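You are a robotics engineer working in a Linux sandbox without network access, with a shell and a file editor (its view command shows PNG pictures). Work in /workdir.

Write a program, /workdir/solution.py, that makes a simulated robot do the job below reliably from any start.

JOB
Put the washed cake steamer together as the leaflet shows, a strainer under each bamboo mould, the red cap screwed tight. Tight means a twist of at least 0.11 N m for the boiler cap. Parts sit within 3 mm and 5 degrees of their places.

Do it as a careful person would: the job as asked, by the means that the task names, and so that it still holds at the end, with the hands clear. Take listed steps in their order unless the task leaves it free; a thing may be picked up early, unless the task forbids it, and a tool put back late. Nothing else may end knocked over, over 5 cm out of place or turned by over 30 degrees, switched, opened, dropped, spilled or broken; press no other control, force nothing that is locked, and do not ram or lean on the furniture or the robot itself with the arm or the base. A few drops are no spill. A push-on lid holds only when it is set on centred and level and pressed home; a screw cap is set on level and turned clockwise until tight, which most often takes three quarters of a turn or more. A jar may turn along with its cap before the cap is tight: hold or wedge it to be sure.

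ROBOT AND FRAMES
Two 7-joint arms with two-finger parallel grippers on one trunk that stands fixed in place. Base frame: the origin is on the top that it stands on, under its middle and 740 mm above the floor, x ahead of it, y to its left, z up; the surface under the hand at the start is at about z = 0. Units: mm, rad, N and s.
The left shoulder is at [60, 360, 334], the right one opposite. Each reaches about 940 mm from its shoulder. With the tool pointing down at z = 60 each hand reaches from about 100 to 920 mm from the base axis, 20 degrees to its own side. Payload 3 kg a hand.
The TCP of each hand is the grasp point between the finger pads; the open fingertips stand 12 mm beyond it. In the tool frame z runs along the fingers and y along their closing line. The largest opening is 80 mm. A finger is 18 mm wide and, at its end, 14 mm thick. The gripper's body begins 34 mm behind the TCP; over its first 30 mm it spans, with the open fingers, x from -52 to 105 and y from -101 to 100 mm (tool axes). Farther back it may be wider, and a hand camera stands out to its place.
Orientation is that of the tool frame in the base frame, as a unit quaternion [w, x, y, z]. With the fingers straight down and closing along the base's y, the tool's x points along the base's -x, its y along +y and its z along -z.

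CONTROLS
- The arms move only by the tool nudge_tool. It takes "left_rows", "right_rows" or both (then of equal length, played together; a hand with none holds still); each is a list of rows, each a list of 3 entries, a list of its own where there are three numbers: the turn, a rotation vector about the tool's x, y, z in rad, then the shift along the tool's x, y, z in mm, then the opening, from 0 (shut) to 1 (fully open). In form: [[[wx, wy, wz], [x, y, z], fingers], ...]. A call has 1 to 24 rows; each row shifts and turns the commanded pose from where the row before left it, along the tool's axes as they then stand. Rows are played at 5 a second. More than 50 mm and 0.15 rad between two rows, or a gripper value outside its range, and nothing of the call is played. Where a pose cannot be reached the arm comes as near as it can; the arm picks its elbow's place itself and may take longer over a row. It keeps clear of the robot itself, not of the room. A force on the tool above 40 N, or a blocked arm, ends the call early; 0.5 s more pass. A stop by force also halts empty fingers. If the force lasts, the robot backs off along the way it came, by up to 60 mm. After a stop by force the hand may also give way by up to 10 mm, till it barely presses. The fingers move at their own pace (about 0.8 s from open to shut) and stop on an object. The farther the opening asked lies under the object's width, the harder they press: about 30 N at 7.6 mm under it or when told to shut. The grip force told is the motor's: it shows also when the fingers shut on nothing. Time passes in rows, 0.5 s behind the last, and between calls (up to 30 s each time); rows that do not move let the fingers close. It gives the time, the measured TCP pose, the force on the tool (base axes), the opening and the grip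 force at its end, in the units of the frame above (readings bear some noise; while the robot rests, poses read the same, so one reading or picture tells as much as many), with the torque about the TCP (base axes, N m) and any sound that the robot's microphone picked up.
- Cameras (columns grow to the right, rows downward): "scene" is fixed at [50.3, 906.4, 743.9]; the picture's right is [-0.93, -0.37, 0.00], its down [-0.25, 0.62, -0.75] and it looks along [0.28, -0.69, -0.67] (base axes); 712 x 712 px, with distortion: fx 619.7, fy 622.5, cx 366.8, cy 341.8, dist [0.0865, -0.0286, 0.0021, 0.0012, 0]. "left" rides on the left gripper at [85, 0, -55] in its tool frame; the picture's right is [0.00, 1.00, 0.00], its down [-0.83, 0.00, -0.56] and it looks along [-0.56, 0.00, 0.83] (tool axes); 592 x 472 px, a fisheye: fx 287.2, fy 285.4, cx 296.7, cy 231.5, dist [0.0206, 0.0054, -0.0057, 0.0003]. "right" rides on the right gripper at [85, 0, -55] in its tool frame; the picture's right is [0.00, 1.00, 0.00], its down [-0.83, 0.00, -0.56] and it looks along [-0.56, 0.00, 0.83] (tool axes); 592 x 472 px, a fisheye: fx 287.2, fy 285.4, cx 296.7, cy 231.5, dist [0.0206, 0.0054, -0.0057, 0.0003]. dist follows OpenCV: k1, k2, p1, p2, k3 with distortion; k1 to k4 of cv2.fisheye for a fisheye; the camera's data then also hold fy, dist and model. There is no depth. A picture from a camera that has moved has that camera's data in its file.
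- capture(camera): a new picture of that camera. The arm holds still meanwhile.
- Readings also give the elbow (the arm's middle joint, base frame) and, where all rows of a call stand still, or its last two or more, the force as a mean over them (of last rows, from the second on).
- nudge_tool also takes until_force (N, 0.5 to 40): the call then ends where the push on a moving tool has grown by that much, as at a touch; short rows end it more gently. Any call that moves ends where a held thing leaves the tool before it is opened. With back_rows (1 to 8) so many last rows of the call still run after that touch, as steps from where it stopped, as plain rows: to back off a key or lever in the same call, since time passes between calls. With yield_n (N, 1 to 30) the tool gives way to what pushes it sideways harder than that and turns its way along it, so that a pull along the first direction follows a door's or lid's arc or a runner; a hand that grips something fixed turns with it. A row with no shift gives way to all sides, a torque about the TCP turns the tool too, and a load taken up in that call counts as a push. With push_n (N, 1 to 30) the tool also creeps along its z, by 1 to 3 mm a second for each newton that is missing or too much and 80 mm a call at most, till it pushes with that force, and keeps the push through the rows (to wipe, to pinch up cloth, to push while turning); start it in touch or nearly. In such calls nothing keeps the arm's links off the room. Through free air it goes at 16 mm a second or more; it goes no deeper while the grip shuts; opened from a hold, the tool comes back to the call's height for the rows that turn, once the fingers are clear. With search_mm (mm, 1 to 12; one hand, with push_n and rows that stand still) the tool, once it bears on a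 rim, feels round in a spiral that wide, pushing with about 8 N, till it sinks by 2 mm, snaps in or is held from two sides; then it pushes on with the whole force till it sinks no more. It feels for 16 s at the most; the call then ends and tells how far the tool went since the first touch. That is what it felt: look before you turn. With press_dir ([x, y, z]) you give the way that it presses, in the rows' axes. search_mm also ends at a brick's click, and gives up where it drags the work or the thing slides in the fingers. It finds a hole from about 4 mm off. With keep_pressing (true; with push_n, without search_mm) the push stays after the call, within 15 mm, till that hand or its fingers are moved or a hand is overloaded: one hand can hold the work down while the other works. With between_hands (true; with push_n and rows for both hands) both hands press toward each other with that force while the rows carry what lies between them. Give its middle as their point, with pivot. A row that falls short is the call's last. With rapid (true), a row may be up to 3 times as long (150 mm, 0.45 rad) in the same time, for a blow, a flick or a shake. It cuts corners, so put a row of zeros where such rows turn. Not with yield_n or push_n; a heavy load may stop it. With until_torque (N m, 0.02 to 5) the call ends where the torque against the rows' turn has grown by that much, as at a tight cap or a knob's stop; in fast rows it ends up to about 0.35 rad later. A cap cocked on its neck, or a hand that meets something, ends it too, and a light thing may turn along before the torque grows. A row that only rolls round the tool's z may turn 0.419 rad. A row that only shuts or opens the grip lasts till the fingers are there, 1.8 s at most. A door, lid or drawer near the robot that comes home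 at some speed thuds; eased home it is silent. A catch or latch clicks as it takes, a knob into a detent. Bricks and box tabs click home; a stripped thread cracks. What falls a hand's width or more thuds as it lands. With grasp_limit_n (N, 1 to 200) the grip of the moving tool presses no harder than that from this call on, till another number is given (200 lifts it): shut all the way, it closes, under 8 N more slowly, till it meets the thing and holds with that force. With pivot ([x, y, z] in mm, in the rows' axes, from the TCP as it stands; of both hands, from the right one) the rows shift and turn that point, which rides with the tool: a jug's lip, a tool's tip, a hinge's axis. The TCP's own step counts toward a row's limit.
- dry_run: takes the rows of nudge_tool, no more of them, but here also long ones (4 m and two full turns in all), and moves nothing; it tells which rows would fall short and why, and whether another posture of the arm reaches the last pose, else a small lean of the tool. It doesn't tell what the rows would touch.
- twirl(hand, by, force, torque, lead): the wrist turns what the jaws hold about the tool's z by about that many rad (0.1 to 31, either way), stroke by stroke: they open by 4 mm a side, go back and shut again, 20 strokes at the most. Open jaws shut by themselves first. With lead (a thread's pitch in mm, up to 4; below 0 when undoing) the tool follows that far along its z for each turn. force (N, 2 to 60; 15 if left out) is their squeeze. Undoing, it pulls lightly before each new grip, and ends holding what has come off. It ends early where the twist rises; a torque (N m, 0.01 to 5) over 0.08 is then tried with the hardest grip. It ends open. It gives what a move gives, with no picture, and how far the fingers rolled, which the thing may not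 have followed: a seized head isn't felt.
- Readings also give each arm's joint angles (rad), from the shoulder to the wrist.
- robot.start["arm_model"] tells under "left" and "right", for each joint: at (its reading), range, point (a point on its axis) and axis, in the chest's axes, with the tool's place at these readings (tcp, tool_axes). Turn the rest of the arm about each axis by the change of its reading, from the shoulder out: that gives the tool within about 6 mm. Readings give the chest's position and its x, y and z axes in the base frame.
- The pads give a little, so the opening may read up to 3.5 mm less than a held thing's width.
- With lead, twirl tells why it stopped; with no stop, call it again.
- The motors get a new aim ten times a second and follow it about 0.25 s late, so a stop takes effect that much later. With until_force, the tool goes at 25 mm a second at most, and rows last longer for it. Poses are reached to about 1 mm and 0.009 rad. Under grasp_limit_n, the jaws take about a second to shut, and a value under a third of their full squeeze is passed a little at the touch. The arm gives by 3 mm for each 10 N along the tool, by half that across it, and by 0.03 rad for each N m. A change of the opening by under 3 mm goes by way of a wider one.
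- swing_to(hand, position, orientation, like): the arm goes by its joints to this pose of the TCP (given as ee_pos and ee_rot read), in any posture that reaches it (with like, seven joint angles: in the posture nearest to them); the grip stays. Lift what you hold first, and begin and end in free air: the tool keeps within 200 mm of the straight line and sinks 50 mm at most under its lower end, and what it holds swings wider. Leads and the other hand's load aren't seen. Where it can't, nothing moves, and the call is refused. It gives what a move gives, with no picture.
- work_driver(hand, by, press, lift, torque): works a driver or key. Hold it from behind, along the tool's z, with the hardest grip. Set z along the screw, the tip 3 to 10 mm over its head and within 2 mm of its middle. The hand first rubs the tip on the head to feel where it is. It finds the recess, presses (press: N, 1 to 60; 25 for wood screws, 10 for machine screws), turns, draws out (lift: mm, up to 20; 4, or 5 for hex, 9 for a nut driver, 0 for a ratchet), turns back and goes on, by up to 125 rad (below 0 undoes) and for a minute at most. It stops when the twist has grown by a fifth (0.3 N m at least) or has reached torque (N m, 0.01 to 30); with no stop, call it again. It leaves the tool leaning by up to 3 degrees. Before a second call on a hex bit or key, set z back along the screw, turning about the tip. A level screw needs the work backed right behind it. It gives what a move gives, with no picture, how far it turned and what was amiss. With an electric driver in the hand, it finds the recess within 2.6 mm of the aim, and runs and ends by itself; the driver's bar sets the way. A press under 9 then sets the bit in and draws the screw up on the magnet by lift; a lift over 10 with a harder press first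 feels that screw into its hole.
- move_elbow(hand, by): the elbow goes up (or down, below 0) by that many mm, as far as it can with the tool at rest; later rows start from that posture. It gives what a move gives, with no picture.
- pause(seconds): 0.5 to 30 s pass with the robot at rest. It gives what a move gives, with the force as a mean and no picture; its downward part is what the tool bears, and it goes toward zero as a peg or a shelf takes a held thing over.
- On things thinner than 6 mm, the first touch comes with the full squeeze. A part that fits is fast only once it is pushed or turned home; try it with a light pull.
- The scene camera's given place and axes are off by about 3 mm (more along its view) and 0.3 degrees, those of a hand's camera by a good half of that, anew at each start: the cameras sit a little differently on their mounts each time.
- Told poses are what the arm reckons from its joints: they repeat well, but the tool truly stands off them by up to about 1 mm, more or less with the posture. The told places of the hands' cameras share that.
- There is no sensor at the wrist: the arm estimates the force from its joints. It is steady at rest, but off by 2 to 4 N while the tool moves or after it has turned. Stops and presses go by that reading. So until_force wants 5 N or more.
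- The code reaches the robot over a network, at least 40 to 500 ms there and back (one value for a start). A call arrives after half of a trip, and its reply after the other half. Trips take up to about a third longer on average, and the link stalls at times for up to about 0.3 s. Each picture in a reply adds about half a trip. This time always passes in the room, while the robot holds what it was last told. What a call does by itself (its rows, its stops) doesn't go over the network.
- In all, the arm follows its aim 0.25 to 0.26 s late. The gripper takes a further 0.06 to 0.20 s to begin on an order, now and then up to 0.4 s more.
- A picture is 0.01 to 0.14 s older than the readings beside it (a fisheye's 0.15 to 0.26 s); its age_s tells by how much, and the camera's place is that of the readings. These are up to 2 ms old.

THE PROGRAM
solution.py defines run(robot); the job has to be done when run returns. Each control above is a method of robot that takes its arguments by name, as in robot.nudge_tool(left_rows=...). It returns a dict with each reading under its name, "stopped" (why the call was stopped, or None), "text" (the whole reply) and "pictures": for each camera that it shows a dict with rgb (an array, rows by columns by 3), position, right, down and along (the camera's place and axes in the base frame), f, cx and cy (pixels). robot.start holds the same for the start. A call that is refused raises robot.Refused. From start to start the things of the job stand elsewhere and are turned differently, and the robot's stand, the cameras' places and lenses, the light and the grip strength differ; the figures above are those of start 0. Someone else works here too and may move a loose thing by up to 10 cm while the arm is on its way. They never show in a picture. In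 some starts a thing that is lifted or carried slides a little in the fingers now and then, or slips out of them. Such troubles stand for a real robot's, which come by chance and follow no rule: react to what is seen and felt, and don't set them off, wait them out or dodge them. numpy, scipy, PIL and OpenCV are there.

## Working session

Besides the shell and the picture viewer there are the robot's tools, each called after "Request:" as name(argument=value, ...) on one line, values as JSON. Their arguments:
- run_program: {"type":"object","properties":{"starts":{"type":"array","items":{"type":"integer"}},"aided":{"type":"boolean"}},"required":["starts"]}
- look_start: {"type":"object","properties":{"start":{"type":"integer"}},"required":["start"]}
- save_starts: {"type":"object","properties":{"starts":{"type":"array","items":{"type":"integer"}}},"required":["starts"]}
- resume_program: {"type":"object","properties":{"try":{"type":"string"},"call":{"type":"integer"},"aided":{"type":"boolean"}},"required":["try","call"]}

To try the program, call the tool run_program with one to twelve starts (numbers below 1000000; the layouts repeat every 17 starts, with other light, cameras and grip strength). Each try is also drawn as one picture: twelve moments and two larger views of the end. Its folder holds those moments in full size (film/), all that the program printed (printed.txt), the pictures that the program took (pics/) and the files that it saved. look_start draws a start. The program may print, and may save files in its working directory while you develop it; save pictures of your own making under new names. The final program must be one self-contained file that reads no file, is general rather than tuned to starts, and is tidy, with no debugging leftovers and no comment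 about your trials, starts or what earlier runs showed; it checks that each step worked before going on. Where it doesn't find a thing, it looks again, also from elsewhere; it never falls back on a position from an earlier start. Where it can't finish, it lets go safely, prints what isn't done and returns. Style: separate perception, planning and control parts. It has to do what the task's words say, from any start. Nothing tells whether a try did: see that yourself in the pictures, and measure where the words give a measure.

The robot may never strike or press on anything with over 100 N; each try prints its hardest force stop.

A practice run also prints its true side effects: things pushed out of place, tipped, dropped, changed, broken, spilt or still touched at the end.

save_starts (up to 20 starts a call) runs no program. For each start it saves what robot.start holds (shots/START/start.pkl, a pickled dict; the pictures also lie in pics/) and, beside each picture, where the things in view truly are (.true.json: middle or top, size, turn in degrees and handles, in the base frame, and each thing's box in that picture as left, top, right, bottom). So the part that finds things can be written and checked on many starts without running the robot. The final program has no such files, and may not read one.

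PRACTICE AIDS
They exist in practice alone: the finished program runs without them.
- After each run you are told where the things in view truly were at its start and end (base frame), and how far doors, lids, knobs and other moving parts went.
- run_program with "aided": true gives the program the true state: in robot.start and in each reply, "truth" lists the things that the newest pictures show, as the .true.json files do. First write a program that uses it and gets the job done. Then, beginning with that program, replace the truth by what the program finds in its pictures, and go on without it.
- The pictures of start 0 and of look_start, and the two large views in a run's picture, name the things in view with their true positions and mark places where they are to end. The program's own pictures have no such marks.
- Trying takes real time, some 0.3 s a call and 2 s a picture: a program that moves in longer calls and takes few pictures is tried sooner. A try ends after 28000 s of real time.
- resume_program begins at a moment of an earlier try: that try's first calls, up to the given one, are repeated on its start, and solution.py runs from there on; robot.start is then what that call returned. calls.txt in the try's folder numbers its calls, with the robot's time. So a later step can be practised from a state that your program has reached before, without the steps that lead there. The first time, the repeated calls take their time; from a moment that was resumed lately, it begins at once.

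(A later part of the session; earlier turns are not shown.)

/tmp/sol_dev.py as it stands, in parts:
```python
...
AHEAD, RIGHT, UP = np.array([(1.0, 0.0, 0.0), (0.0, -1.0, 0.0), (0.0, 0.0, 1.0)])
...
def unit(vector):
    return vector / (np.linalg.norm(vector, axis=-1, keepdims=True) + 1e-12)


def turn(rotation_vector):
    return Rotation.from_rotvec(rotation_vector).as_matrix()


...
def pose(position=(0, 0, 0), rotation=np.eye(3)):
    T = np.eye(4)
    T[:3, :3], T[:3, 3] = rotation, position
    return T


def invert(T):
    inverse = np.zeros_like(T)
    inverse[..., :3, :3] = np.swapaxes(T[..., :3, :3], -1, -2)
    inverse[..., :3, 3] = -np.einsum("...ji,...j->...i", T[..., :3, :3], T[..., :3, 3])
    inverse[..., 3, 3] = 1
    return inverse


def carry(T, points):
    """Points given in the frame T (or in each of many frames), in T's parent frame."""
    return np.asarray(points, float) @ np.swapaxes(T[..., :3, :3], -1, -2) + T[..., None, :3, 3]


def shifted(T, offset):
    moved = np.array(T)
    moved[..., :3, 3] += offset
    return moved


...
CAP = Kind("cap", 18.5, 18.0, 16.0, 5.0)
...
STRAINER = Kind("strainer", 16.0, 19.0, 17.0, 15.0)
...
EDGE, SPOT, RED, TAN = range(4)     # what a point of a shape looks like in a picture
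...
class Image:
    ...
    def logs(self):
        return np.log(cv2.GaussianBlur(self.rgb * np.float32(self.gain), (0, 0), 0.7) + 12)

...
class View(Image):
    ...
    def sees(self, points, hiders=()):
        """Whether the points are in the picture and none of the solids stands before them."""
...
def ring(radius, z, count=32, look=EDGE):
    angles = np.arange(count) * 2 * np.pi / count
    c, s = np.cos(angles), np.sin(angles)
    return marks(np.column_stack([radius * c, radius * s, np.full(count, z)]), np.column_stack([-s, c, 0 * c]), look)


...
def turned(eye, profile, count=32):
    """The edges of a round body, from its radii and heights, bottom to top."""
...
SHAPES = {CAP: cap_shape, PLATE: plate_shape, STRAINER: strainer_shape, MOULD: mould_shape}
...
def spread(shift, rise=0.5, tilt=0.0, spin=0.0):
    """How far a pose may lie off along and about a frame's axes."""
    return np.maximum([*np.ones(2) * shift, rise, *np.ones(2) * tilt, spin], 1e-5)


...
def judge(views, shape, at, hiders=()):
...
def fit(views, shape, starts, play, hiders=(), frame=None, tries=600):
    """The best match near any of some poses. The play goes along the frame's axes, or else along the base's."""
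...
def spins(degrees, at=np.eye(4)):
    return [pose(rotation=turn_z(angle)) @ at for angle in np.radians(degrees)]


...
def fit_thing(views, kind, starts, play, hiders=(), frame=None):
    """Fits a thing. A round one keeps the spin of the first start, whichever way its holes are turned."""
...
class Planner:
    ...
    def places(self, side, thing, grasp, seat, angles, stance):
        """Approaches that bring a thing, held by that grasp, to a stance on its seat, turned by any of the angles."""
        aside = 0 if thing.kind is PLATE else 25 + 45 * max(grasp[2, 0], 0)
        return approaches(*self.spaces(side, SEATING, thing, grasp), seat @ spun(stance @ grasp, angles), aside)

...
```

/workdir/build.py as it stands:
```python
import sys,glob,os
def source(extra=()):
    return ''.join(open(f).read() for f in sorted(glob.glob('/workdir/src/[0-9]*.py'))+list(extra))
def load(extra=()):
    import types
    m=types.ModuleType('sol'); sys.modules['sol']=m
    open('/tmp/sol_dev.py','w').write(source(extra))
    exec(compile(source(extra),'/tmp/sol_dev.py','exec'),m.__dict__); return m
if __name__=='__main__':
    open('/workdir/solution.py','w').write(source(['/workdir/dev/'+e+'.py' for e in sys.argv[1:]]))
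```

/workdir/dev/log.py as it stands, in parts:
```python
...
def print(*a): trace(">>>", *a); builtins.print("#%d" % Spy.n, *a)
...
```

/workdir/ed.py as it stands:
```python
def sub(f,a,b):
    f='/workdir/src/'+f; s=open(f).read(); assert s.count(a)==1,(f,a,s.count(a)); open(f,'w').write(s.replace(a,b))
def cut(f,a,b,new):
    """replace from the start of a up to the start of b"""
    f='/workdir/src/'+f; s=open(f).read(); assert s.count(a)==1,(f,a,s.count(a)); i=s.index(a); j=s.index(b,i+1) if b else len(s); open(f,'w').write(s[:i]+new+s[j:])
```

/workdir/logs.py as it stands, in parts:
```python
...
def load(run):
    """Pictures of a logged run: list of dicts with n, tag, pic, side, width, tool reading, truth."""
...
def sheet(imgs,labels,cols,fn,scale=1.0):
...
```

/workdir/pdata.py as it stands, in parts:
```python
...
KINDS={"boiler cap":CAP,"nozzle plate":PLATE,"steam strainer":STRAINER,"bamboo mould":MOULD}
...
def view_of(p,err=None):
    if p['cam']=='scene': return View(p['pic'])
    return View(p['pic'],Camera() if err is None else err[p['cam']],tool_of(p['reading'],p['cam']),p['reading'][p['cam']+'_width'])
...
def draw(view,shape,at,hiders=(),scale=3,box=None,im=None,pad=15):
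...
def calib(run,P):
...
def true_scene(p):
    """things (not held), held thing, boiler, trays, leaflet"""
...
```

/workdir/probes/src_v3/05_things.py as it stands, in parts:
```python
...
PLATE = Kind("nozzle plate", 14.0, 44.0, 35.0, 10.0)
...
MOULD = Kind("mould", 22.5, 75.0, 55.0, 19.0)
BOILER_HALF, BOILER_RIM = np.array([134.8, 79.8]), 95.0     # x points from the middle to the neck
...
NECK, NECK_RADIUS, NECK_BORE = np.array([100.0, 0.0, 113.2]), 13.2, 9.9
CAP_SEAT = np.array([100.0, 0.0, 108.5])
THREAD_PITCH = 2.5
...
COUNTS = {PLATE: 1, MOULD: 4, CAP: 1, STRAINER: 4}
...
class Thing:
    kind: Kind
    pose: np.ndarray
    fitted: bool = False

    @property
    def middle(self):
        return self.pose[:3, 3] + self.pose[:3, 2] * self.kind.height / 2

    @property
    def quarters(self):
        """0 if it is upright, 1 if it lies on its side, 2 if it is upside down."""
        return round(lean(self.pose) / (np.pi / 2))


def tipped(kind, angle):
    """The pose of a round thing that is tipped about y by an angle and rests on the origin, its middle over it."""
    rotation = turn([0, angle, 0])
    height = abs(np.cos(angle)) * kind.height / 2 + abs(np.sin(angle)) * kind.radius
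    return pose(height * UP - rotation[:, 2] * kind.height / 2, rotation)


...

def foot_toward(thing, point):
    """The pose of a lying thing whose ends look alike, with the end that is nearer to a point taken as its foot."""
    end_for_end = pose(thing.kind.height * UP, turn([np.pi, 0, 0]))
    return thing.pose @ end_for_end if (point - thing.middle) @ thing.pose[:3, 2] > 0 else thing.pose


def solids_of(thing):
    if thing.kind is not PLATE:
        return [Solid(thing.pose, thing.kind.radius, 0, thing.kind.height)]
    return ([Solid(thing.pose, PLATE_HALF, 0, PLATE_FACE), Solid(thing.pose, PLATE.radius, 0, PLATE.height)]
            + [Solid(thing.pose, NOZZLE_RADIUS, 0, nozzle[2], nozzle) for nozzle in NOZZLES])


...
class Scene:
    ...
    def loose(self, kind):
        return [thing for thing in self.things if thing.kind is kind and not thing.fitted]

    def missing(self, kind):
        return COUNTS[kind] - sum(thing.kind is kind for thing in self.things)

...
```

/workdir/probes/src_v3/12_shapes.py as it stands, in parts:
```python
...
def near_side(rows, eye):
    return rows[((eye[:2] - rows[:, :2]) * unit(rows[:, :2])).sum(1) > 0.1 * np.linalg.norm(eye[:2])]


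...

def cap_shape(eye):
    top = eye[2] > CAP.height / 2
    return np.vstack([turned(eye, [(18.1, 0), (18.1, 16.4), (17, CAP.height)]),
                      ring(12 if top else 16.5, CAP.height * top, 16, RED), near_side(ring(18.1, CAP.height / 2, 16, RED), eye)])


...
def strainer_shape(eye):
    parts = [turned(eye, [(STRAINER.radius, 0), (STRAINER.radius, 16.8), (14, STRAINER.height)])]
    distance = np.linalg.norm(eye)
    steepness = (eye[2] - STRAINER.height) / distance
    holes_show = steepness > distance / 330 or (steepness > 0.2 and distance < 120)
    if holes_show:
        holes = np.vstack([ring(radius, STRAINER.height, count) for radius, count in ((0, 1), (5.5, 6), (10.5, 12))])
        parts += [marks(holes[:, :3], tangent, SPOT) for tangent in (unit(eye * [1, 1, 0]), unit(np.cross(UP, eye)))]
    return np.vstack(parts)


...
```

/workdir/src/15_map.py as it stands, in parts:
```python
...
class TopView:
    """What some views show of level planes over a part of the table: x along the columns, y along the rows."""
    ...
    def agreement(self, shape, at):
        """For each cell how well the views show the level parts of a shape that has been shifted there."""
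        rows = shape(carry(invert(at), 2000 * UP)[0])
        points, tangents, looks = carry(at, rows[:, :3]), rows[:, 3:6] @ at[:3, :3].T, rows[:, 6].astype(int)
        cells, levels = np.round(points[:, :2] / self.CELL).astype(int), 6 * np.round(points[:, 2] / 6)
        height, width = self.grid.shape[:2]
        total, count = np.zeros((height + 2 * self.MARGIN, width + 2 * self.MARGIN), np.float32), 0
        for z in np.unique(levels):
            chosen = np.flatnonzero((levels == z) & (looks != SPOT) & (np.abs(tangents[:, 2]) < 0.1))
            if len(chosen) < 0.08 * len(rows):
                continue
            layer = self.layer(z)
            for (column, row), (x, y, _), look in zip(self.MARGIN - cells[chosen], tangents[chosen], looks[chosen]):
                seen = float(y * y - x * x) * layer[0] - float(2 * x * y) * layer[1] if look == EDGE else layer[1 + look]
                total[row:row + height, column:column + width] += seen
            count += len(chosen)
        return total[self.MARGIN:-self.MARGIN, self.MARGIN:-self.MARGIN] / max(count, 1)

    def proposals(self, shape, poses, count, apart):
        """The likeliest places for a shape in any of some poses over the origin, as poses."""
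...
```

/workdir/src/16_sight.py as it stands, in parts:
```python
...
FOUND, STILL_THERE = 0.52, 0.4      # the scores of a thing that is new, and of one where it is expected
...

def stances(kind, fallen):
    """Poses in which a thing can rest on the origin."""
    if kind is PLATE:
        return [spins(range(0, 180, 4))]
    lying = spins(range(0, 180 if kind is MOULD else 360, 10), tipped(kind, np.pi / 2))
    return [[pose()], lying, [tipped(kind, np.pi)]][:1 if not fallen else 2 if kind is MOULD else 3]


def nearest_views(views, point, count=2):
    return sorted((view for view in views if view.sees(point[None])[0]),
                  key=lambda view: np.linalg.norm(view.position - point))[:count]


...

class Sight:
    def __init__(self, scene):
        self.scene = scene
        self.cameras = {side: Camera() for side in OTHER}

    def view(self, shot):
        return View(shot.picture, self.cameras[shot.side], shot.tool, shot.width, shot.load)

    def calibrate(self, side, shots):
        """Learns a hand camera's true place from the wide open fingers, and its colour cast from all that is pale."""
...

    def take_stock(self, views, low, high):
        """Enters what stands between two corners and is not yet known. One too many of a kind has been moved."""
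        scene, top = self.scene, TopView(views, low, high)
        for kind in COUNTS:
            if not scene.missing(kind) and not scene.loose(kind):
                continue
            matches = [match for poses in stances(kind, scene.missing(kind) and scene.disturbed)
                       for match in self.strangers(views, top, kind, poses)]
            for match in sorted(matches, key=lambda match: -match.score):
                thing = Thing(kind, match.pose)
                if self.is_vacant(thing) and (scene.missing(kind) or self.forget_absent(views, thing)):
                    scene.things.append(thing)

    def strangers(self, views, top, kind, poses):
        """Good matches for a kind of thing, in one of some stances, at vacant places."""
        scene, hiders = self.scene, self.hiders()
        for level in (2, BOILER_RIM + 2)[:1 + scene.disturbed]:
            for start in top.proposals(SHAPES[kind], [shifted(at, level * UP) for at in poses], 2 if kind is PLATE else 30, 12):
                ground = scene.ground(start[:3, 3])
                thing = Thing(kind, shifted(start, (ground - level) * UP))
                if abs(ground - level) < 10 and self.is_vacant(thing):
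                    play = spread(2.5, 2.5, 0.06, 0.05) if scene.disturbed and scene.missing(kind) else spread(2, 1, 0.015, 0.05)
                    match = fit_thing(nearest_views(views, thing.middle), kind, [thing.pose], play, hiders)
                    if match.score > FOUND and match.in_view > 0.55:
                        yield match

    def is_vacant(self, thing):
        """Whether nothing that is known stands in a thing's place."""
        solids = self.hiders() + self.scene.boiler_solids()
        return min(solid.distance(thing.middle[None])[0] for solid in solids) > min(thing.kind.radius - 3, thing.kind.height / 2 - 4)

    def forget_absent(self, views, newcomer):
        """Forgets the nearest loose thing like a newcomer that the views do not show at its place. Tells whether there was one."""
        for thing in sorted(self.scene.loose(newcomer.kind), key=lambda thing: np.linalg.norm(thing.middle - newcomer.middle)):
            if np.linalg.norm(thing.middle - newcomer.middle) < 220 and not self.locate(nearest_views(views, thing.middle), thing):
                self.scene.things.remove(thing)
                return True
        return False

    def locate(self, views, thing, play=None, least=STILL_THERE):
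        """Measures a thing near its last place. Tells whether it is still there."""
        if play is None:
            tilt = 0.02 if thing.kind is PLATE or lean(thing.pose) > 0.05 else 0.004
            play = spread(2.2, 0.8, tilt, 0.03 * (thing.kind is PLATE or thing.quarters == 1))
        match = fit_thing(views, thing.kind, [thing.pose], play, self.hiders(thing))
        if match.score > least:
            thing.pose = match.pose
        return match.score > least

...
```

View /workdir/my/a.png

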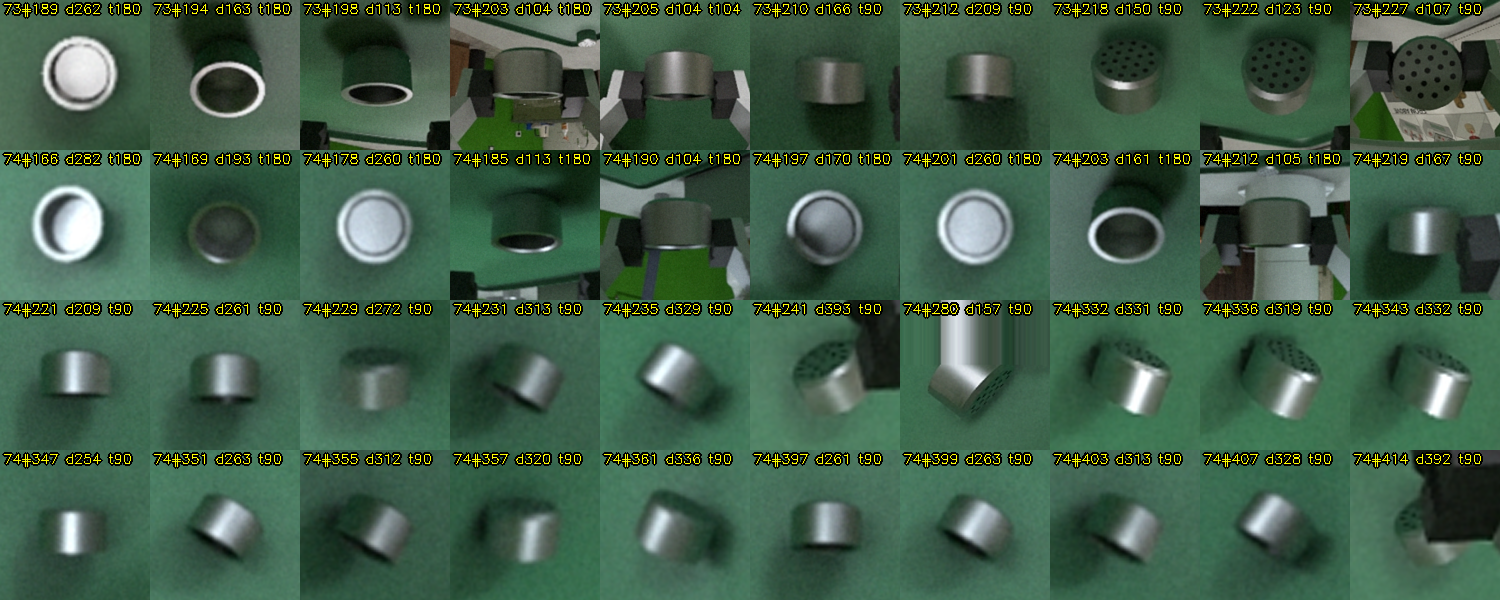

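```bash
cd /workdir && export OMP_NUM_THREADS=1 OPENBLAS_NUM_THREADS=1; cat > m39.py <<'EOF'
"""edge agreement by ring radius on the end that faces the camera"""
from pdata import *
R=np.arange(10,19.1,0.75)
print('radii',R)
for name,kind in (('cap',CAP),('strainer',STRAINER)):
  rows={0:[],180:[]}
  for run in ['016_start%d'%s for s in (70,71,73,74,76,77)]:
    st,P=logs.load(run); cal=calib(run,P); cnt={0:0,180:0}
    for p in P[::1]:
        if p['cam']=='scene': continue
        for t in p['truth'] or []:
            if name in t['name'] and (t['tilt']<3 or t['tilt']>177):
                key=0 if t['tilt']<3 else 180
                v=view_of(p,cal); c=np.array(t['centre'],float); d=np.linalg.norm(c-v.position)
                if d>330 or not v.sees(c[None])[0] or cnt[key]>=(8 if key==0 else 25): continue
                at=pose(c-kind.height/2*UP); steep=(v.position[2]-c[2]-9)/d
                if steep<0.25: continue
                sh=lambda eye: turned(eye,[(kind.radius-0.3*(kind is CAP),0),(kind.radius-0.3*(kind is CAP),kind.height)])
                m=fit([v],sh,[at],spread(1.5,0.7))
                if m.score<0.45 or m.in_view<0.7: continue
                cnt[key]+=1
                rows[key].append([d,steep]+[judge([v],lambda eye:ring(r,kind.height),m.pose).edges for r in R])
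  for key in rows:
    A=np.array(rows[key]); print(name,key,len(A)); print(np.percentile(A,[0,10,50,90,100],axis=0))
EOF
python3 m39.py
```

```text
radii [10.   10.75 11.5  12.25 13.   13.75 14.5  15.25 16.   16.75 17.5  18.25 19.  ]Traceback (most recent call last):
  File "/workdir/m39.py", line 8, in <module>
    st,P=logs.load(run); cal=calib(run,P); cnt={0:0,180:0}
                             ~~~~~^^^^^^^
  File "/workdir/pdata.py", line 31, in calib
    logs_=np.vstack([v.logs[::4,::4].reshape(-1,3) for v in vs]); tint=logs_-logs_.mean(1,keepdims=True)
                     ~~~~~~^^^^^^^^^
TypeError: 'method' object is not subscriptable
```

```bash
cd /workdir && export OMP_NUM_THREADS=1 OPENBLAS_NUM_THREADS=1; sed -i 's/v.logs\[::4/v.logs()[::4/' pdata.py; python3 m39.py
```

```text
radii [10.   10.75 11.5  12.25 13.   13.75 14.5  15.25 16.   16.75 17.5  18.25 19.  ]
cap 0 24
[[ 93.18   0.45  -0.04  -0.1   -0.09  -0.08  -0.08  -0.05  -0.05  -0.02   0.04   0.46   0.46   0.38   0.22]
 [118.71   0.6   -0.02  -0.03  -0.05  -0.04  -0.04  -0.03   0.01   0.11   0.36   0.55   0.58   0.46   0.3 ]
 [174.98   0.82  -0.01   0.     0.01   0.     0.01   0.02   0.07   0.26   0.51   0.71   0.73   0.71   0.63]
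 [215.79   0.93   0.03   0.05   0.06   0.05   0.06   0.09   0.25   0.44   0.7    0.82   0.83   0.8    0.74]
 [329.12   0.97   0.13   0.11   0.08   0.11   0.08   0.12   0.28   0.53   0.84   0.9    0.84   0.83   0.81]]
cap 180 103
[[105.63   0.28  -0.12  -0.08   0.04   0.25   0.28   0.23   0.14   0.16   0.05   0.19   0.41   0.49   0.39]
 [106.95   0.47  -0.07   0.03   0.19   0.31   0.41   0.37   0.32   0.28   0.21   0.36   0.56   0.61   0.52]
 [127.31   0.67   0.06   0.14   0.28   0.43   0.63   0.76   0.62   0.41   0.35   0.48   0.71   0.81   0.73]
 [189.65   0.85   0.25   0.38   0.44   0.53   0.76   0.83   0.82   0.69   0.57   0.67   0.83   0.89   0.85]
 [270.22   0.96   0.42   0.48   0.59   0.76   0.88   0.88   0.85   0.83   0.8    0.85   0.89   0.93   0.92]]
strainer 0 40
[[112.24   0.29  -0.37  -0.32  -0.08   0.03   0.21   0.26   0.39   0.44   0.37   0.29   0.15   0.03  -0.1 ]
 [182.05   0.53  -0.25  -0.28  -0.03   0.18   0.36   0.42   0.48   0.5    0.46   0.4    0.19   0.07   0.01]
 [294.97   0.7   -0.07  -0.06   0.09   0.32   0.51   0.58   0.59   0.62   0.59   0.49   0.37   0.28   0.15]
 [324.03   0.89   0.11   0.19   0.3    0.51   0.75   0.89   0.89   0.89   0.85   0.73   0.62   0.42   0.31]
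 [329.67   0.93   0.45   0.5    0.54   0.6    0.84   0.92   0.94   0.94   0.92   0.89   0.82   0.61   0.46]]
strainer 180 13
[[113.16   0.28   0.04   0.19   0.18   0.22   0.36   0.47   0.52   0.49   0.45   0.4    0.24   0.04  -0.04]
 [114.81   0.3    0.17   0.31   0.33   0.37   0.53   0.58   0.59   0.61   0.6    0.43   0.27   0.12   0.04]
 [170.48   0.87   0.34   0.39   0.67   0.77   0.78   0.79   0.8    0.88   0.93   0.91   0.72   0.34   0.24]
 [261.03   0.96   0.62   0.77   0.83   0.89   0.92   0.91   0.87   0.92   0.94   0.94   0.93   0.85   0.64]
 [281.76   0.97   0.69   0.84   0.87   0.93   0.94   0.94   0.87   0.93   0.94   0.95   0.94   0.89   0.73]]
```

```bash
cd /workdir && export OMP_NUM_THREADS=1 OPENBLAS_NUM_THREADS=1; python3 - <<'EOF'
from ed import *
sub('12_shapes.py','''def cap_shape(eye):
    top = eye[2] > CAP.height / 2
    return np.vstack([turned(eye, [(18.1, 0), (18.1, 16.4), (17, CAP.height)]),
                      ring(12 if top else 16.5, CAP.height * top, 16, RED), near_side(ring(18.1, CAP.height / 2, 16, RED), eye)])
''','''def top_shows(kind, eye):
    """Whether the eye is near and high enough to make out what is on a thing's top."""
    distance = np.linalg.norm(eye)
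    steepness = (eye[2] - kind.height) / distance
    return steepness > distance / 330 or (steepness > 0.2 and distance < 120)


def bore(radius, eye):
    """The mouth in a thing's foot, if the eye is under it."""
    return ring(radius, 0)[:32 * (-eye[2] > 0.25 * np.linalg.norm(eye))]


def cap_shape(eye):
    top = eye[2] > CAP.height / 2
    return np.vstack([turned(eye, [(18.1, 0), (18.1, 16.4), (17, CAP.height)]), bore(CAP_BORE, eye),
                      ring(12 if top else 16, CAP.height * top, 16, RED), near_side(ring(18.1, CAP.height / 2, 16, RED), eye)])
''')
sub('12_shapes.py','''(14, STRAINER.height)])]
    distance = np.linalg.norm(eye)
    steepness = (eye[2] - STRAINER.height) / distance
    holes_show = steepness > distance / 330 or (steepness > 0.2 and distance < 120)
    if holes_show:
''','''(14, STRAINER.height)]), bore(12.7, eye)]
    if top_shows(STRAINER, eye):
''')
sub('05_things.py','CAP_SEAT = np.array([100.0, 0.0, 108.5])','CAP_SEAT, CAP_BORE = np.array([100.0, 0.0, 108.5]), 13.5')
EOF
cat > m40.py <<'EOF'
from pdata import *
ims=[];labs=[]
for run in ['016_start73','016_start74']:
    st,P=logs.load(run); cal=calib(run,P)
    for p in P:
        if p['cam']=='scene': continue
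        for t in p['truth'] or []:
            if 'strainer' in t['name'] and abs(t['tilt']-90)<3 and t['centre'][2]<30:
                v=view_of(p,cal); c=np.array(t['centre'],float); d=np.linalg.norm(c-v.position)
                if d>345 or not v.sees(c[None])[0] or len(ims)>=18: continue
                starts=[shifted(a,[c[0],c[1],c[2]-16]) for a in spins(range(0,360,20),tipped(STRAINER,np.pi/2))]
                m=max((fit_thing([v],STRAINER,[s],spread(1.5,0.7,0.01,0.1)) for s in starts[::1]),key=lambda m:m.score)
                print(run,p['n'],'d %.0f e %.2f c %.2f s %.2f v %.2f'%(d,m.edges,m.colours,m.score,m.in_view),Thing(STRAINER,m.pose).middle-c,m.pose[:3,2],flush=True)
                ims.append(draw(v,strainer_shape,m.pose)); labs.append('%d %.2f'%(p['n'],m.score))
logs.sheet(ims,labs,6,'my/a.png',0.8)
EOF
python3 m40.py
```

```text
016_start73 210 d 169 e 0.51 c 0.51 s 0.51 v 1.00 [ 2.59 -0.13  0.15] [ 0.51 -0.86  0.  ]
016_start73 212 d 211 e 0.56 c 0.56 s 0.56 v 1.00 [2.07 1.34 0.18] [-0.58  0.81  0.  ]
016_start73 218 d 149 e 0.66 c 0.83 s 0.73 v 1.00 [-0.28  0.2   0.06] [-0.58  0.82 -0.  ]
016_start73 222 d 122 e 0.62 c 0.87 s 0.72 v 1.00 [-0.05  0.39  0.24] [-0.6  0.8 -0. ]
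016_start74 219 d 168 e 0.43 c 0.43 s 0.43 v 1.00 [ 0.28 -1.14  0.16] [-1. -0.  0.]
016_start74 221 d 210 e 0.62 c 0.62 s 0.62 v 1.00 [-0.66 -0.44 -0.01] [-1.    0.04  0.  ]
016_start74 223 d 255 e 0.39 c 0.39 s 0.39 v 1.00 [ 0.5  -0.07 -0.02] [-1.    0.03 -0.  ]
016_start74 225 d 261 e 0.63 c 0.63 s 0.63 v 1.00 [ 1.2  -0.85 -0.12] [-1.    0.01  0.  ]
016_start74 227 d 263 e 0.63 c 0.63 s 0.63 v 1.00 [ 0.01  0.23 -0.11] [-1.    0.04  0.  ]
016_start74 229 d 273 e 0.45 c 0.45 s 0.45 v 1.00 [ 0.63 -0.57  0.09] [ 1.    0.06 -0.  ]
016_start74 231 d 314 e 0.49 c 0.49 s 0.49 v 1.00 [ 0.33 -0.09 -0.04] [-1.  0.  0.]
016_start74 233 d 321 e 0.37 c 0.37 s 0.37 v 1.00 [ 1.4  -1.24 -0.02] [ 1.   -0.02  0.  ]
016_start74 235 d 329 e 0.48 c 0.48 s 0.48 v 1.00 [ 1.79  4.12 -0.51] [ 0.99 -0.16 -0.  ]
016_start74 237 d 336 e 0.41 c 0.41 s 0.41 v 1.00 [-0.07  2.55 -0.4 ] [-0.94 -0.33  0.  ]
016_start74 271 d 154 e 0.50 c 0.50 s 0.50 v 0.70 [0.03 1.76 0.08] [-1.    0.03 -0.  ]
016_start74 280 d 154 e 0.54 c 0.54 s 0.54 v 0.51 [ 1.75 -1.31  0.13] [ 1.   -0.08  0.  ]
016_start74 332 d 330 e 0.37 c 0.37 s 0.37 v 1.00 [-0.46 -3.88 -0.59] [-0.98  0.17 -0.  ]
016_start74 334 d 338 e 0.37 c 0.37 s 0.37 v 1.00 [-0.84 -0.28 -0.24] [-1.    0.03 -0.  ]
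```

View /workdir/my/a.png

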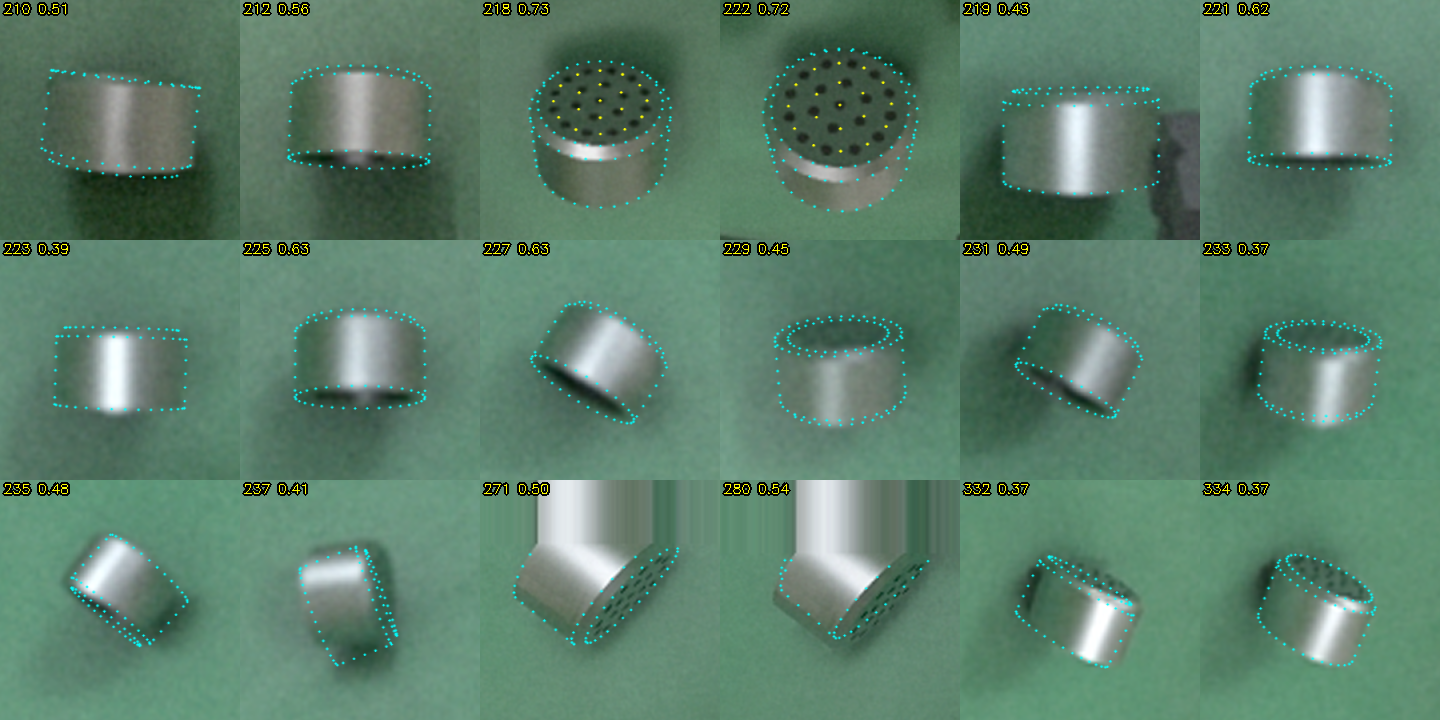

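```bash
cd /workdir && export OMP_NUM_THREADS=1 OPENBLAS_NUM_THREADS=1; grep -n "strangers strainer" runs/016_start74/trace.txt | tail -12 | cut -c1-180; python3 - <<'EOF'
from ed import *
sub('15_map.py','''        points, tangents, looks = carry(at, rows[:, :3]), rows[:, 3:6] @ at[:3, :3].T, rows[:, 6].astype(int)
''','''        rows = rows[(rows[:, 6] != SPOT) & (np.abs(rows[:, 3:6] @ at[2, :3]) < 0.6)]
        points, tangents, looks = carry(at, rows[:, :3]), unit(rows[:, 3:6] @ at[:2, :3].T), rows[:, 6].astype(int)
''')
sub('15_map.py','chosen = np.flatnonzero((levels == z) & (looks != SPOT) & (np.abs(tangents[:, 2]) < 0.1))','chosen = np.flatnonzero(levels == z)')
sub('15_map.py','(x, y, _), look in','(x, y), look in')
sub('05_things.py','''    fitted: bool = False
''','''    fitted: bool = False
    tumbled: bool = False       # whether either of its ends may be the top
''')
cut('05_things.py','def foot_toward','def solids_of','''def end_for_end(thing):
    return thing.pose @ pose(thing.kind.height * UP, turn([np.pi, 0, 0]))


def foot_toward(thing, point):
    """A round thing's pose, with the end that is nearer to a point taken as its foot."""
    return end_for_end(thing) if (point - thing.middle) @ thing.pose[:3, 2] > 0 else thing.pose


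''')
cut('16_sight.py','def stances(','def nearest_views','''def stances(kind, fallen):
    """Sets of poses in which a thing can rest on the origin, leaving open which end is which."""
    if kind is PLATE:
        return [spins(range(0, 180, 4))]
    return [[pose()], spins(range(0, 180, 10), tipped(kind, np.pi / 2))][:1 + fallen]


''')
sub('16_sight.py','''class Sight:
''','''def right_way_round(views, thing, play, hiders):
    """The pose of a cap or strainer, turned end for end if a view shows that it has been taken the wrong way round."""
    for view in reversed(views):
        facing = Thing(thing.kind, foot_toward(thing, 2 * thing.middle - view.position))
        if thing.kind is not MOULD and top_shows(thing.kind, carry(invert(facing.pose), view.position)[0]):
            match = fit_thing([view], thing.kind, [facing.pose], play, hiders)
            if match.in_view > 0.6:
                mouth = judge([view], lambda eye: ring(CAP_BORE, CAP.height), match.pose).edges
                return end_for_end(facing) if (mouth > 0.2 if thing.kind is CAP else match.colours < 0.3) else facing.pose
    return thing.pose


class Sight:
''')
cut('16_sight.py','    def take_stock','    def is_vacant','''    def take_stock(self, views, low, high):
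        """Enters what stands between two corners and is not yet known. One too many of a kind has been moved."""
        scene, top = self.scene, TopView(views, low, high)
        for kind in COUNTS:
            if not scene.missing(kind) and not scene.loose(kind):
                continue
            fallen = scene.disturbed and scene.missing(kind) > 0
            matches = [match for poses in stances(kind, fallen) for match in self.strangers(views, top, kind, poses, fallen)]
            for match in sorted(matches, key=lambda match: -match.score):
                thing = Thing(kind, match.pose, tumbled=fallen and kind in (CAP, STRAINER))
                if self.is_vacant(thing) and (scene.missing(kind) or self.forget_absent(views, thing)):
                    scene.things.append(thing)

    def strangers(self, views, top, kind, poses, fallen):
        """Good matches for a kind of thing, in one of some stances, at vacant places."""
        scene, hiders = self.scene, self.hiders()
        play = spread(2.5, 2.5, 0.06, 0.08) if fallen else spread(2, 1, 0.015, 0.05)
        for level in (2, BOILER_RIM + 2)[:1 + fallen]:
            for start in top.proposals(SHAPES[kind], [shifted(at, level * UP) for at in poses], 2 if kind is PLATE else 30, 12):
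                ground = scene.ground(start[:3, 3])
                thing = Thing(kind, shifted(start, (ground - level) * UP))
                if abs(ground - level) < 10 and self.is_vacant(thing):
                    near = nearest_views(views, thing.middle)
                    match = fit_thing(near, kind, [thing.pose], play, hiders)
                    if fallen and kind in (CAP, STRAINER) and match.edges > STILL_THERE:
                        thing.pose = right_way_round(near[::-1], Thing(kind, match.pose), play / 2, hiders)
                        match = fit_thing(near, kind, [thing.pose], play / 2, hiders)
                    if match.score > FOUND and match.in_view > 0.55:
                        yield match

''')
sub('16_sight.py','if thing.kind is not MOULD and top_shows(','if top_shows(')
sub('16_sight.py','''        match = fit_thing(views, thing.kind, [thing.pose], play, self.hiders(thing))
        if match.score > least:''','''        hiders = self.hiders(thing)
        start = right_way_round(views, thing, play, hiders) if thing.tumbled else thing.pose
        match = fit_thing(views, thing.kind, [start], play, hiders)
        if match.score > least:''')
EOF
cat > m41.py <<'EOF'
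"""search for fallen things in logged pictures"""
from pdata import *
for run in sys.argv[2:]:
    st,P=logs.load(run); cal=calib(run,P); cnt=0
    for p in P:
        if p['cam']=='scene' or not p['truth']: continue
        for t in p['truth']:
            if t['name'] in KINDS and sys.argv[1] in t['name'] and t['tilt']>60 and t['centre'][2]<35 and p['reading'][p['cam']+'_gripper_force']<5 or False:
                v=view_of(p,cal); c=np.array(t['centre'],float); d=np.linalg.norm(c-v.position)
                if d>330 or not v.sees(c[None])[0] or cnt>=12: continue
                cnt+=1; kind=KINDS[t['name']]
                sc,held=true_scene(p); sc.things=[x for x in sc.things if x.t is not t]; sc.disturbed=True
                if sc.boiler is None: sc.boiler=pose([335,2000,0])
                for k in COUNTS:
                    while sc.missing(k)>(k is kind): sc.things.append(Thing(k,pose([3000,0,0]),True))
                n=len(sc.things); t0=time.time(); Sight(sc).take_stock([v],v.position[:2]-260,v.position[:2]+260)
                new=[x for x in sc.things if not hasattr(x,'t') and not x.fitted]
                print(run,p['n'],p['tag'][-22:],t['name'],'tilt',t['tilt'],'d %.0f'%d,[(x.kind.name,x.middle-c,x.pose[:3,2]) for x in new],'%.1fs'%(time.time()-t0),flush=True)
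EOF
(python3 m41.py cap 016_start70 016_start71 016_start73 016_start74 016_start76 016_start77 > my/o1.txt 2>&1 &); python3 m41.py strainer 016_start73 016_start74;  python3 m41.py mould 016_start73; sleep 30; cat my/o1.txt
```

```text
728:      strangers strainer [396.6 357.2  20.5] lean 175.5 moved [ 0.6  0.  -2.5] e0.44 c0.44 v1.00 s0.44 err [ 2.2 -2.4 -9. ] (true tilt 90)
732:      strangers strainer [405.2 358.1  16.9] lean 90.5 moved [ 0.9  2.5 -3.1] e0.46 c0.46 v1.00 s0.46 err [ 0.7 -1.2 -3.1] (true tilt 90)
742:      strangers strainer [ 36.6 433.4  18.1] lean 178.7 moved [ 1.7 -0.5 -0.9] e0.55 c0.55 v0.30 s0.49 err [-358.3   73.6  -11.4] (true tilt 90)
743:      strangers strainer [ 62.2 436.6  20.9] lean 177.6 moved [-4.7  0.7  1.9] e0.47 c0.47 v0.53 s0.47 err [-333.2   76.4   -8.6] (true tilt 90)
744:      strangers strainer [ 59.5 281.8  14.7] lean 176.9 moved [-5.4 -4.1 -4.3] e0.48 c0.48 v0.74 s0.48 err [-335.9  -77.9  -14.8] (true tilt 90)
749:      strangers strainer [ 59.3 283.7  -5.3] lean 2.6 moved [-2.6  5.3 -5.3] e0.43 c0.43 v0.83 s0.43 err [-335.4  -76.6  -15.8] (true tilt 90)
750:      strangers strainer [ 60.2 282.3  14.5] lean 175.2 moved [-3.7  3.9 -4.5] e0.45 c0.45 v0.88 s0.45 err [-335.3  -77.1  -15. ] (true tilt 90)
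760:      strangers strainer [ 374.2 -140.     4.2] lean 2.0 moved [-4.1  1.6  0.2] e0.45 c0.45 v0.48 s0.45 err [  -0.1 -142.   -96.3] (true tilt 0)
761:      strangers strainer [ 374.3 -138.3   23.3] lean 179.2 moved [-4.1  1.3  0.3] e0.49 c0.49 v0.44 s0.49 err [   0.2 -140.2  -96.2] (true tilt 0)
768:      strangers strainer [-101.   -16.4   16.3] lean 89.9 moved [-0.3  2.2  0.3] e0.84 c0.84 v0.17 s0.65 err [-400.5  -19.3  -93.7] (true tilt 0)
769:      strangers strainer [-104.5   22.2   15.4] lean 90.3 moved [ 0.2 -3.2 -0.6] e0.84 c0.84 v0.17 s0.65 err [-404.    19.   -94.7] (true tilt 0)
779:      strangers strainer [  60.9 -281.2   15. ] lean 175.0 moved [-1.7 -3.6 -4. ] e0.52 c0.52 v0.88 s0.52 err [-229.7 -284.8 -104.4] (true tilt 0)
016_start73 189 over/search/views_over steam strainer tilt 180 d 261 [('strainer', array([-0.58,  1.28, -1.23]), array([ 0.  ,  0.07, -1.  ]))] 18.9s
016_start73 194 do/put_aside/take steam strainer tilt 180 d 165 [('strainer', array([-0.98,  0.27, -0.71]), array([ 0.02, -0.02,  1.  ]))] 19.7s
016_start73 198 do/put_aside/take steam strainer tilt 180 d 116 [('strainer', array([ 0.1 , -0.78, -0.91]), array([0.  , 0.07, 1.  ]))] 12.3s
016_start73 210 aside/set_down/release steam strainer tilt 90 d 169 [] 13.7s
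016_start73 212 aside/set_down/release steam strainer tilt 90 d 211 [('strainer', array([2.34, 1.  , 2.43]), array([-0.57,  0.82,  0.  ]))] 11.3s
016_start73 218 do/put_aside/take steam strainer tilt 90 d 149 [('strainer', array([-0.35,  0.46,  0.28]), array([-0.59,  0.81, -0.  ]))] 11.5s
016_start73 222 do/put_aside/take steam strainer tilt 90 d 122 [] 8.9s
016_start74 169 work/do/take steam strainer tilt 180 d 194 [('strainer', array([-0.57, -0.88, -1.85]), array([-0.05,  0.  , -1.  ]))] 17.9s
016_start74 173 work/do/take steam strainer tilt 180 d 126 [] 22.6s
016_start74 178 over/search/views_over steam strainer tilt 180 d 260 [('strainer', array([-0.25, -2.13, -1.28]), array([ 0.02,  0.  , -1.  ]))] 18.3s
016_start74 181 do/put_aside/take steam strainer tilt 180 d 160 [('strainer', array([ 1.02,  1.  , -1.78]), array([ 0.03,  0.05, -1.  ]))] 20.2s
016_start74 185 do/put_aside/take steam strainer tilt 180 d 113 [('strainer', array([-111.34,   58.38,    4.2 ]), array([-0.13, -0.04,  0.99]))] 15.2s
016_start74 197 aside/set_down/release steam strainer tilt 180 d 170 [('strainer', array([-0.07, -0.91,  0.9 ]), array([ 0.01,  0.  , -1.  ]))] 19.7s
016_start74 199 aside/set_down/release steam strainer tilt 180 d 216 [('strainer', array([ 0.06, -0.85,  2.54]), array([-0.11,  0.  , -0.99]))] 20.0s
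016_start74 201 over/search/views_over steam strainer tilt 180 d 260 [('strainer', array([ 0.  , -1.73, -1.25]), array([ 0.03,  0.  , -1.  ]))] 18.4s
016_start74 203 do/put_aside/take steam strainer tilt 180 d 161 [('strainer', array([-0.42,  0.88, -2.17]), array([-0.01, -0.01,  1.  ]))] 18.1s
016_start74 207 do/put_aside/take steam strainer tilt 180 d 114 [('strainer', array([-11.95,   2.93,  -5.95]), array([-0.05, -0.03,  1.  ]))] 11.7s
016_start74 219 aside/set_down/release steam strainer tilt 90 d 168 [] 19.6s
016_start74 221 aside/set_down/release steam strainer tilt 90 d 210 [('strainer', array([ 0.23, -0.42, -1.91]), array([ 0.99, -0.03, -0.11]))] 19.9s
016_start73 361 do/put_aside/take bamboo mould tilt 90 d 160 [('mould', array([-3.4 , -2.13, -1.89]), array([ 0.96,  0.27, -0.04]))] 13.6s
016_start73 365 do/put_aside/take bamboo mould tilt 90 d 133 [('mould', array([-0.92, -1.12, -1.06]), array([ 0.96,  0.27, -0.  ]))] 10.3s
016_start70 44 over/search/views_over boiler cap tilt 180 d 259 [('cap', array([-0.07, -1.51,  2.17]), array([ 0.01,  0.03, -1.  ]))] 9.8s
016_start70 47 do/put_aside/take boiler cap tilt 180 d 213 [('cap', array([ 0.22, -1.34,  3.98]), array([ 0.  , -0.02, -1.  ]))] 12.4s
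016_start70 51 do/put_aside/take boiler cap tilt 180 d 147 [('cap', array([ 0.96, -1.54,  3.59]), array([-0.03,  0.03, -1.  ]))] 12.7s
016_start70 56 over/search/views_over boiler cap tilt 180 d 270 [('cap', array([-0.47, -0.3 ,  0.08]), array([ 0.04, -0.01, -1.  ]))] 10.9s
016_start70 61 work/do/take boiler cap tilt 180 d 191 [('cap', array([-0.6 , -1.27,  0.13]), array([ 0.05,  0.02, -1.  ]))] 12.4s
016_start70 65 work/do/take boiler cap tilt 180 d 125 [('cap', array([-1.24, -2.73,  1.72]), array([-0.02,  0.02, -1.  ]))] 11.9s
016_start70 220 attempt/work/screw boiler cap tilt 180 d 244 [('strainer', array([-184.53,  183.37,   -7.6 ]), array([-0.,  0.,  1.]))] 10.9s
016_start70 230 over/search/views_over boiler cap tilt 180 d 278 [] 7.6s
016_start70 232 over/search/views_over boiler cap tilt 180 d 302 [] 6.1s
016_start70 278 over/search/views_over boiler cap tilt 180 d 288 [] 8.6s
016_start70 280 over/search/views_over boiler cap tilt 180 d 275 [] 8.6s
016_start70 282 over/search/views_over boiler cap tilt 180 d 297 [] 7.8s
016_start71 43 do/put_aside/take boiler cap tilt 90 d 165 [('cap', array([-1.18,  1.65, -1.94]), array([-0.72, -0.69,  0.  ]))] 15.1s
016_start71 47 do/put_aside/take boiler cap tilt 90 d 134 [('cap', array([ 4.97,  5.58, -6.96]), array([-0.05, -0.09, -0.99]))] 18.0s
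016_start71 61 aside/set_down/release boiler cap tilt 180 d 178 [('cap', array([-0.85,  0.43,  3.26]), array([-0.02,  0.01, -1.  ]))] 16.8s
016_start71 63 aside/set_down/release boiler cap tilt 180 d 223 [('cap', array([0.19, 0.82, 2.62]), array([-0.03, -0.03, -1.  ]))] 12.1s
016_start71 65 work/do/take boiler cap tilt 180 d 192 [('cap', array([-0.96, -0.94,  2.48]), array([ 0.04,  0.01, -1.  ]))] 15.0s
016_start71 69 work/do/take boiler cap tilt 180 d 127 [('cap', array([-0.88, -0.62,  1.57]), array([ 0.01, -0.  , -1.  ]))] 13.4s
016_start73 43 do/put_aside/take boiler cap tilt 180 d 160 [('cap', array([0.76, 0.88, 1.02]), array([-0.  , -0.04, -1.  ]))] 14.0s
016_start73 47 do/put_aside/take boiler cap tilt 180 d 109 [('cap', array([-0.3 , -0.44, -0.97]), array([ 0.01, -0.  , -1.  ]))] 9.8s
016_start73 61 aside/set_down/release boiler cap tilt 90 d 163 [('cap', array([-1.39,  0.55, -0.31]), array([ 0.11,  0.99, -0.03]))] 14.5s
016_start73 63 aside/set_down/release boiler cap tilt 90 d 207 [('cap', array([-2.18, -0.21, -1.76]), array([ 0.11,  0.99, -0.02]))] 16.1s
016_start73 69 do/put_aside/take boiler cap tilt 90 d 143 [('cap', array([ 1.  ,  2.12, -1.45]), array([-0.06, -1.  ,  0.02]))] 15.0s
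016_start73 73 do/put_aside/take boiler cap tilt 90 d 121 [] 14.1s
016_start74 57 do/put_aside/take boiler cap tilt 90 d 197 [('cap', array([-0.84, -0.05, -0.68]), array([-0.95,  0.28,  0.13]))] 12.3s
016_start74 61 do/put_aside/take boiler cap tilt 90 d 135 [('cap', array([ 0.48,  0.16, -0.9 ]), array([-0.97,  0.26,  0.  ]))] 13.8s
016_start76 41 do/put_aside/take boiler cap tilt 180 d 161 [('cap', array([ 3.1 , -2.85,  1.06]), array([-0.01,  0.05, -1.  ]))] 14.3s
016_start76 45 do/put_aside/take boiler cap tilt 180 d 111 [('cap', array([ 1.76, -1.16, -2.15]), array([ 0.01,  0.02, -1.  ]))] 9.1s
016_start76 50 over/search/views_over boiler cap tilt 180 d 269 [('cap', array([-0.36, -1.61,  0.69]), array([-0.1 ,  0.  , -0.99]))] 11.5s
016_start76 53 work/do/take boiler cap tilt 180 d 186 [('cap', array([1.48, 2.57, 3.61]), array([-0.03, -0.03, -1.  ]))] 16.0s
```

```bash
cd /workdir && ls && wc -l src/* && python3 build.py log && wc solution.py
```

```text
build.py
dev
ed.py
explore_base.py
fake.py
geo.py
kin0.py
layouts.py
logs.py
m1.py
m10.py
m11.py
m12.py
m13.py
m14.py
m15.py
m16.py
m17.py
m18.py
m19.py
m2.py
m20.py
m21.py
m22.py
m23.py
m24.py
m25.py
m3.py
m30.py
m31.py
m32.py
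m33.py
m34.py
m35.py
m36.py
m37.py
m38.py
m39.py
m4.py
m40.py
m41.py
m5.py
m6.py
m7.py
m8.py
m9.py
my
pdata.py
pics
probes
replay.py
runs
sheet.py
shots
solution.py
src
start0
t_arm.py
t_feas.py
t_right.py
t_right2.py
t_right3.py
t_way.py
t_why.py
t_why2.py
   125 src/00_head.py
   174 src/05_things.py
   136 src/10_view.py
   133 src/12_shapes.py
    98 src/14_fit.py
    68 src/15_map.py
   223 src/16_sight.py
   115 src/20_arm.py
   505 src/25_plan.py
   135 src/30_hand.py
   447 src/35_job.py
  2159 total
  2224  13465 113467 solution.py
```

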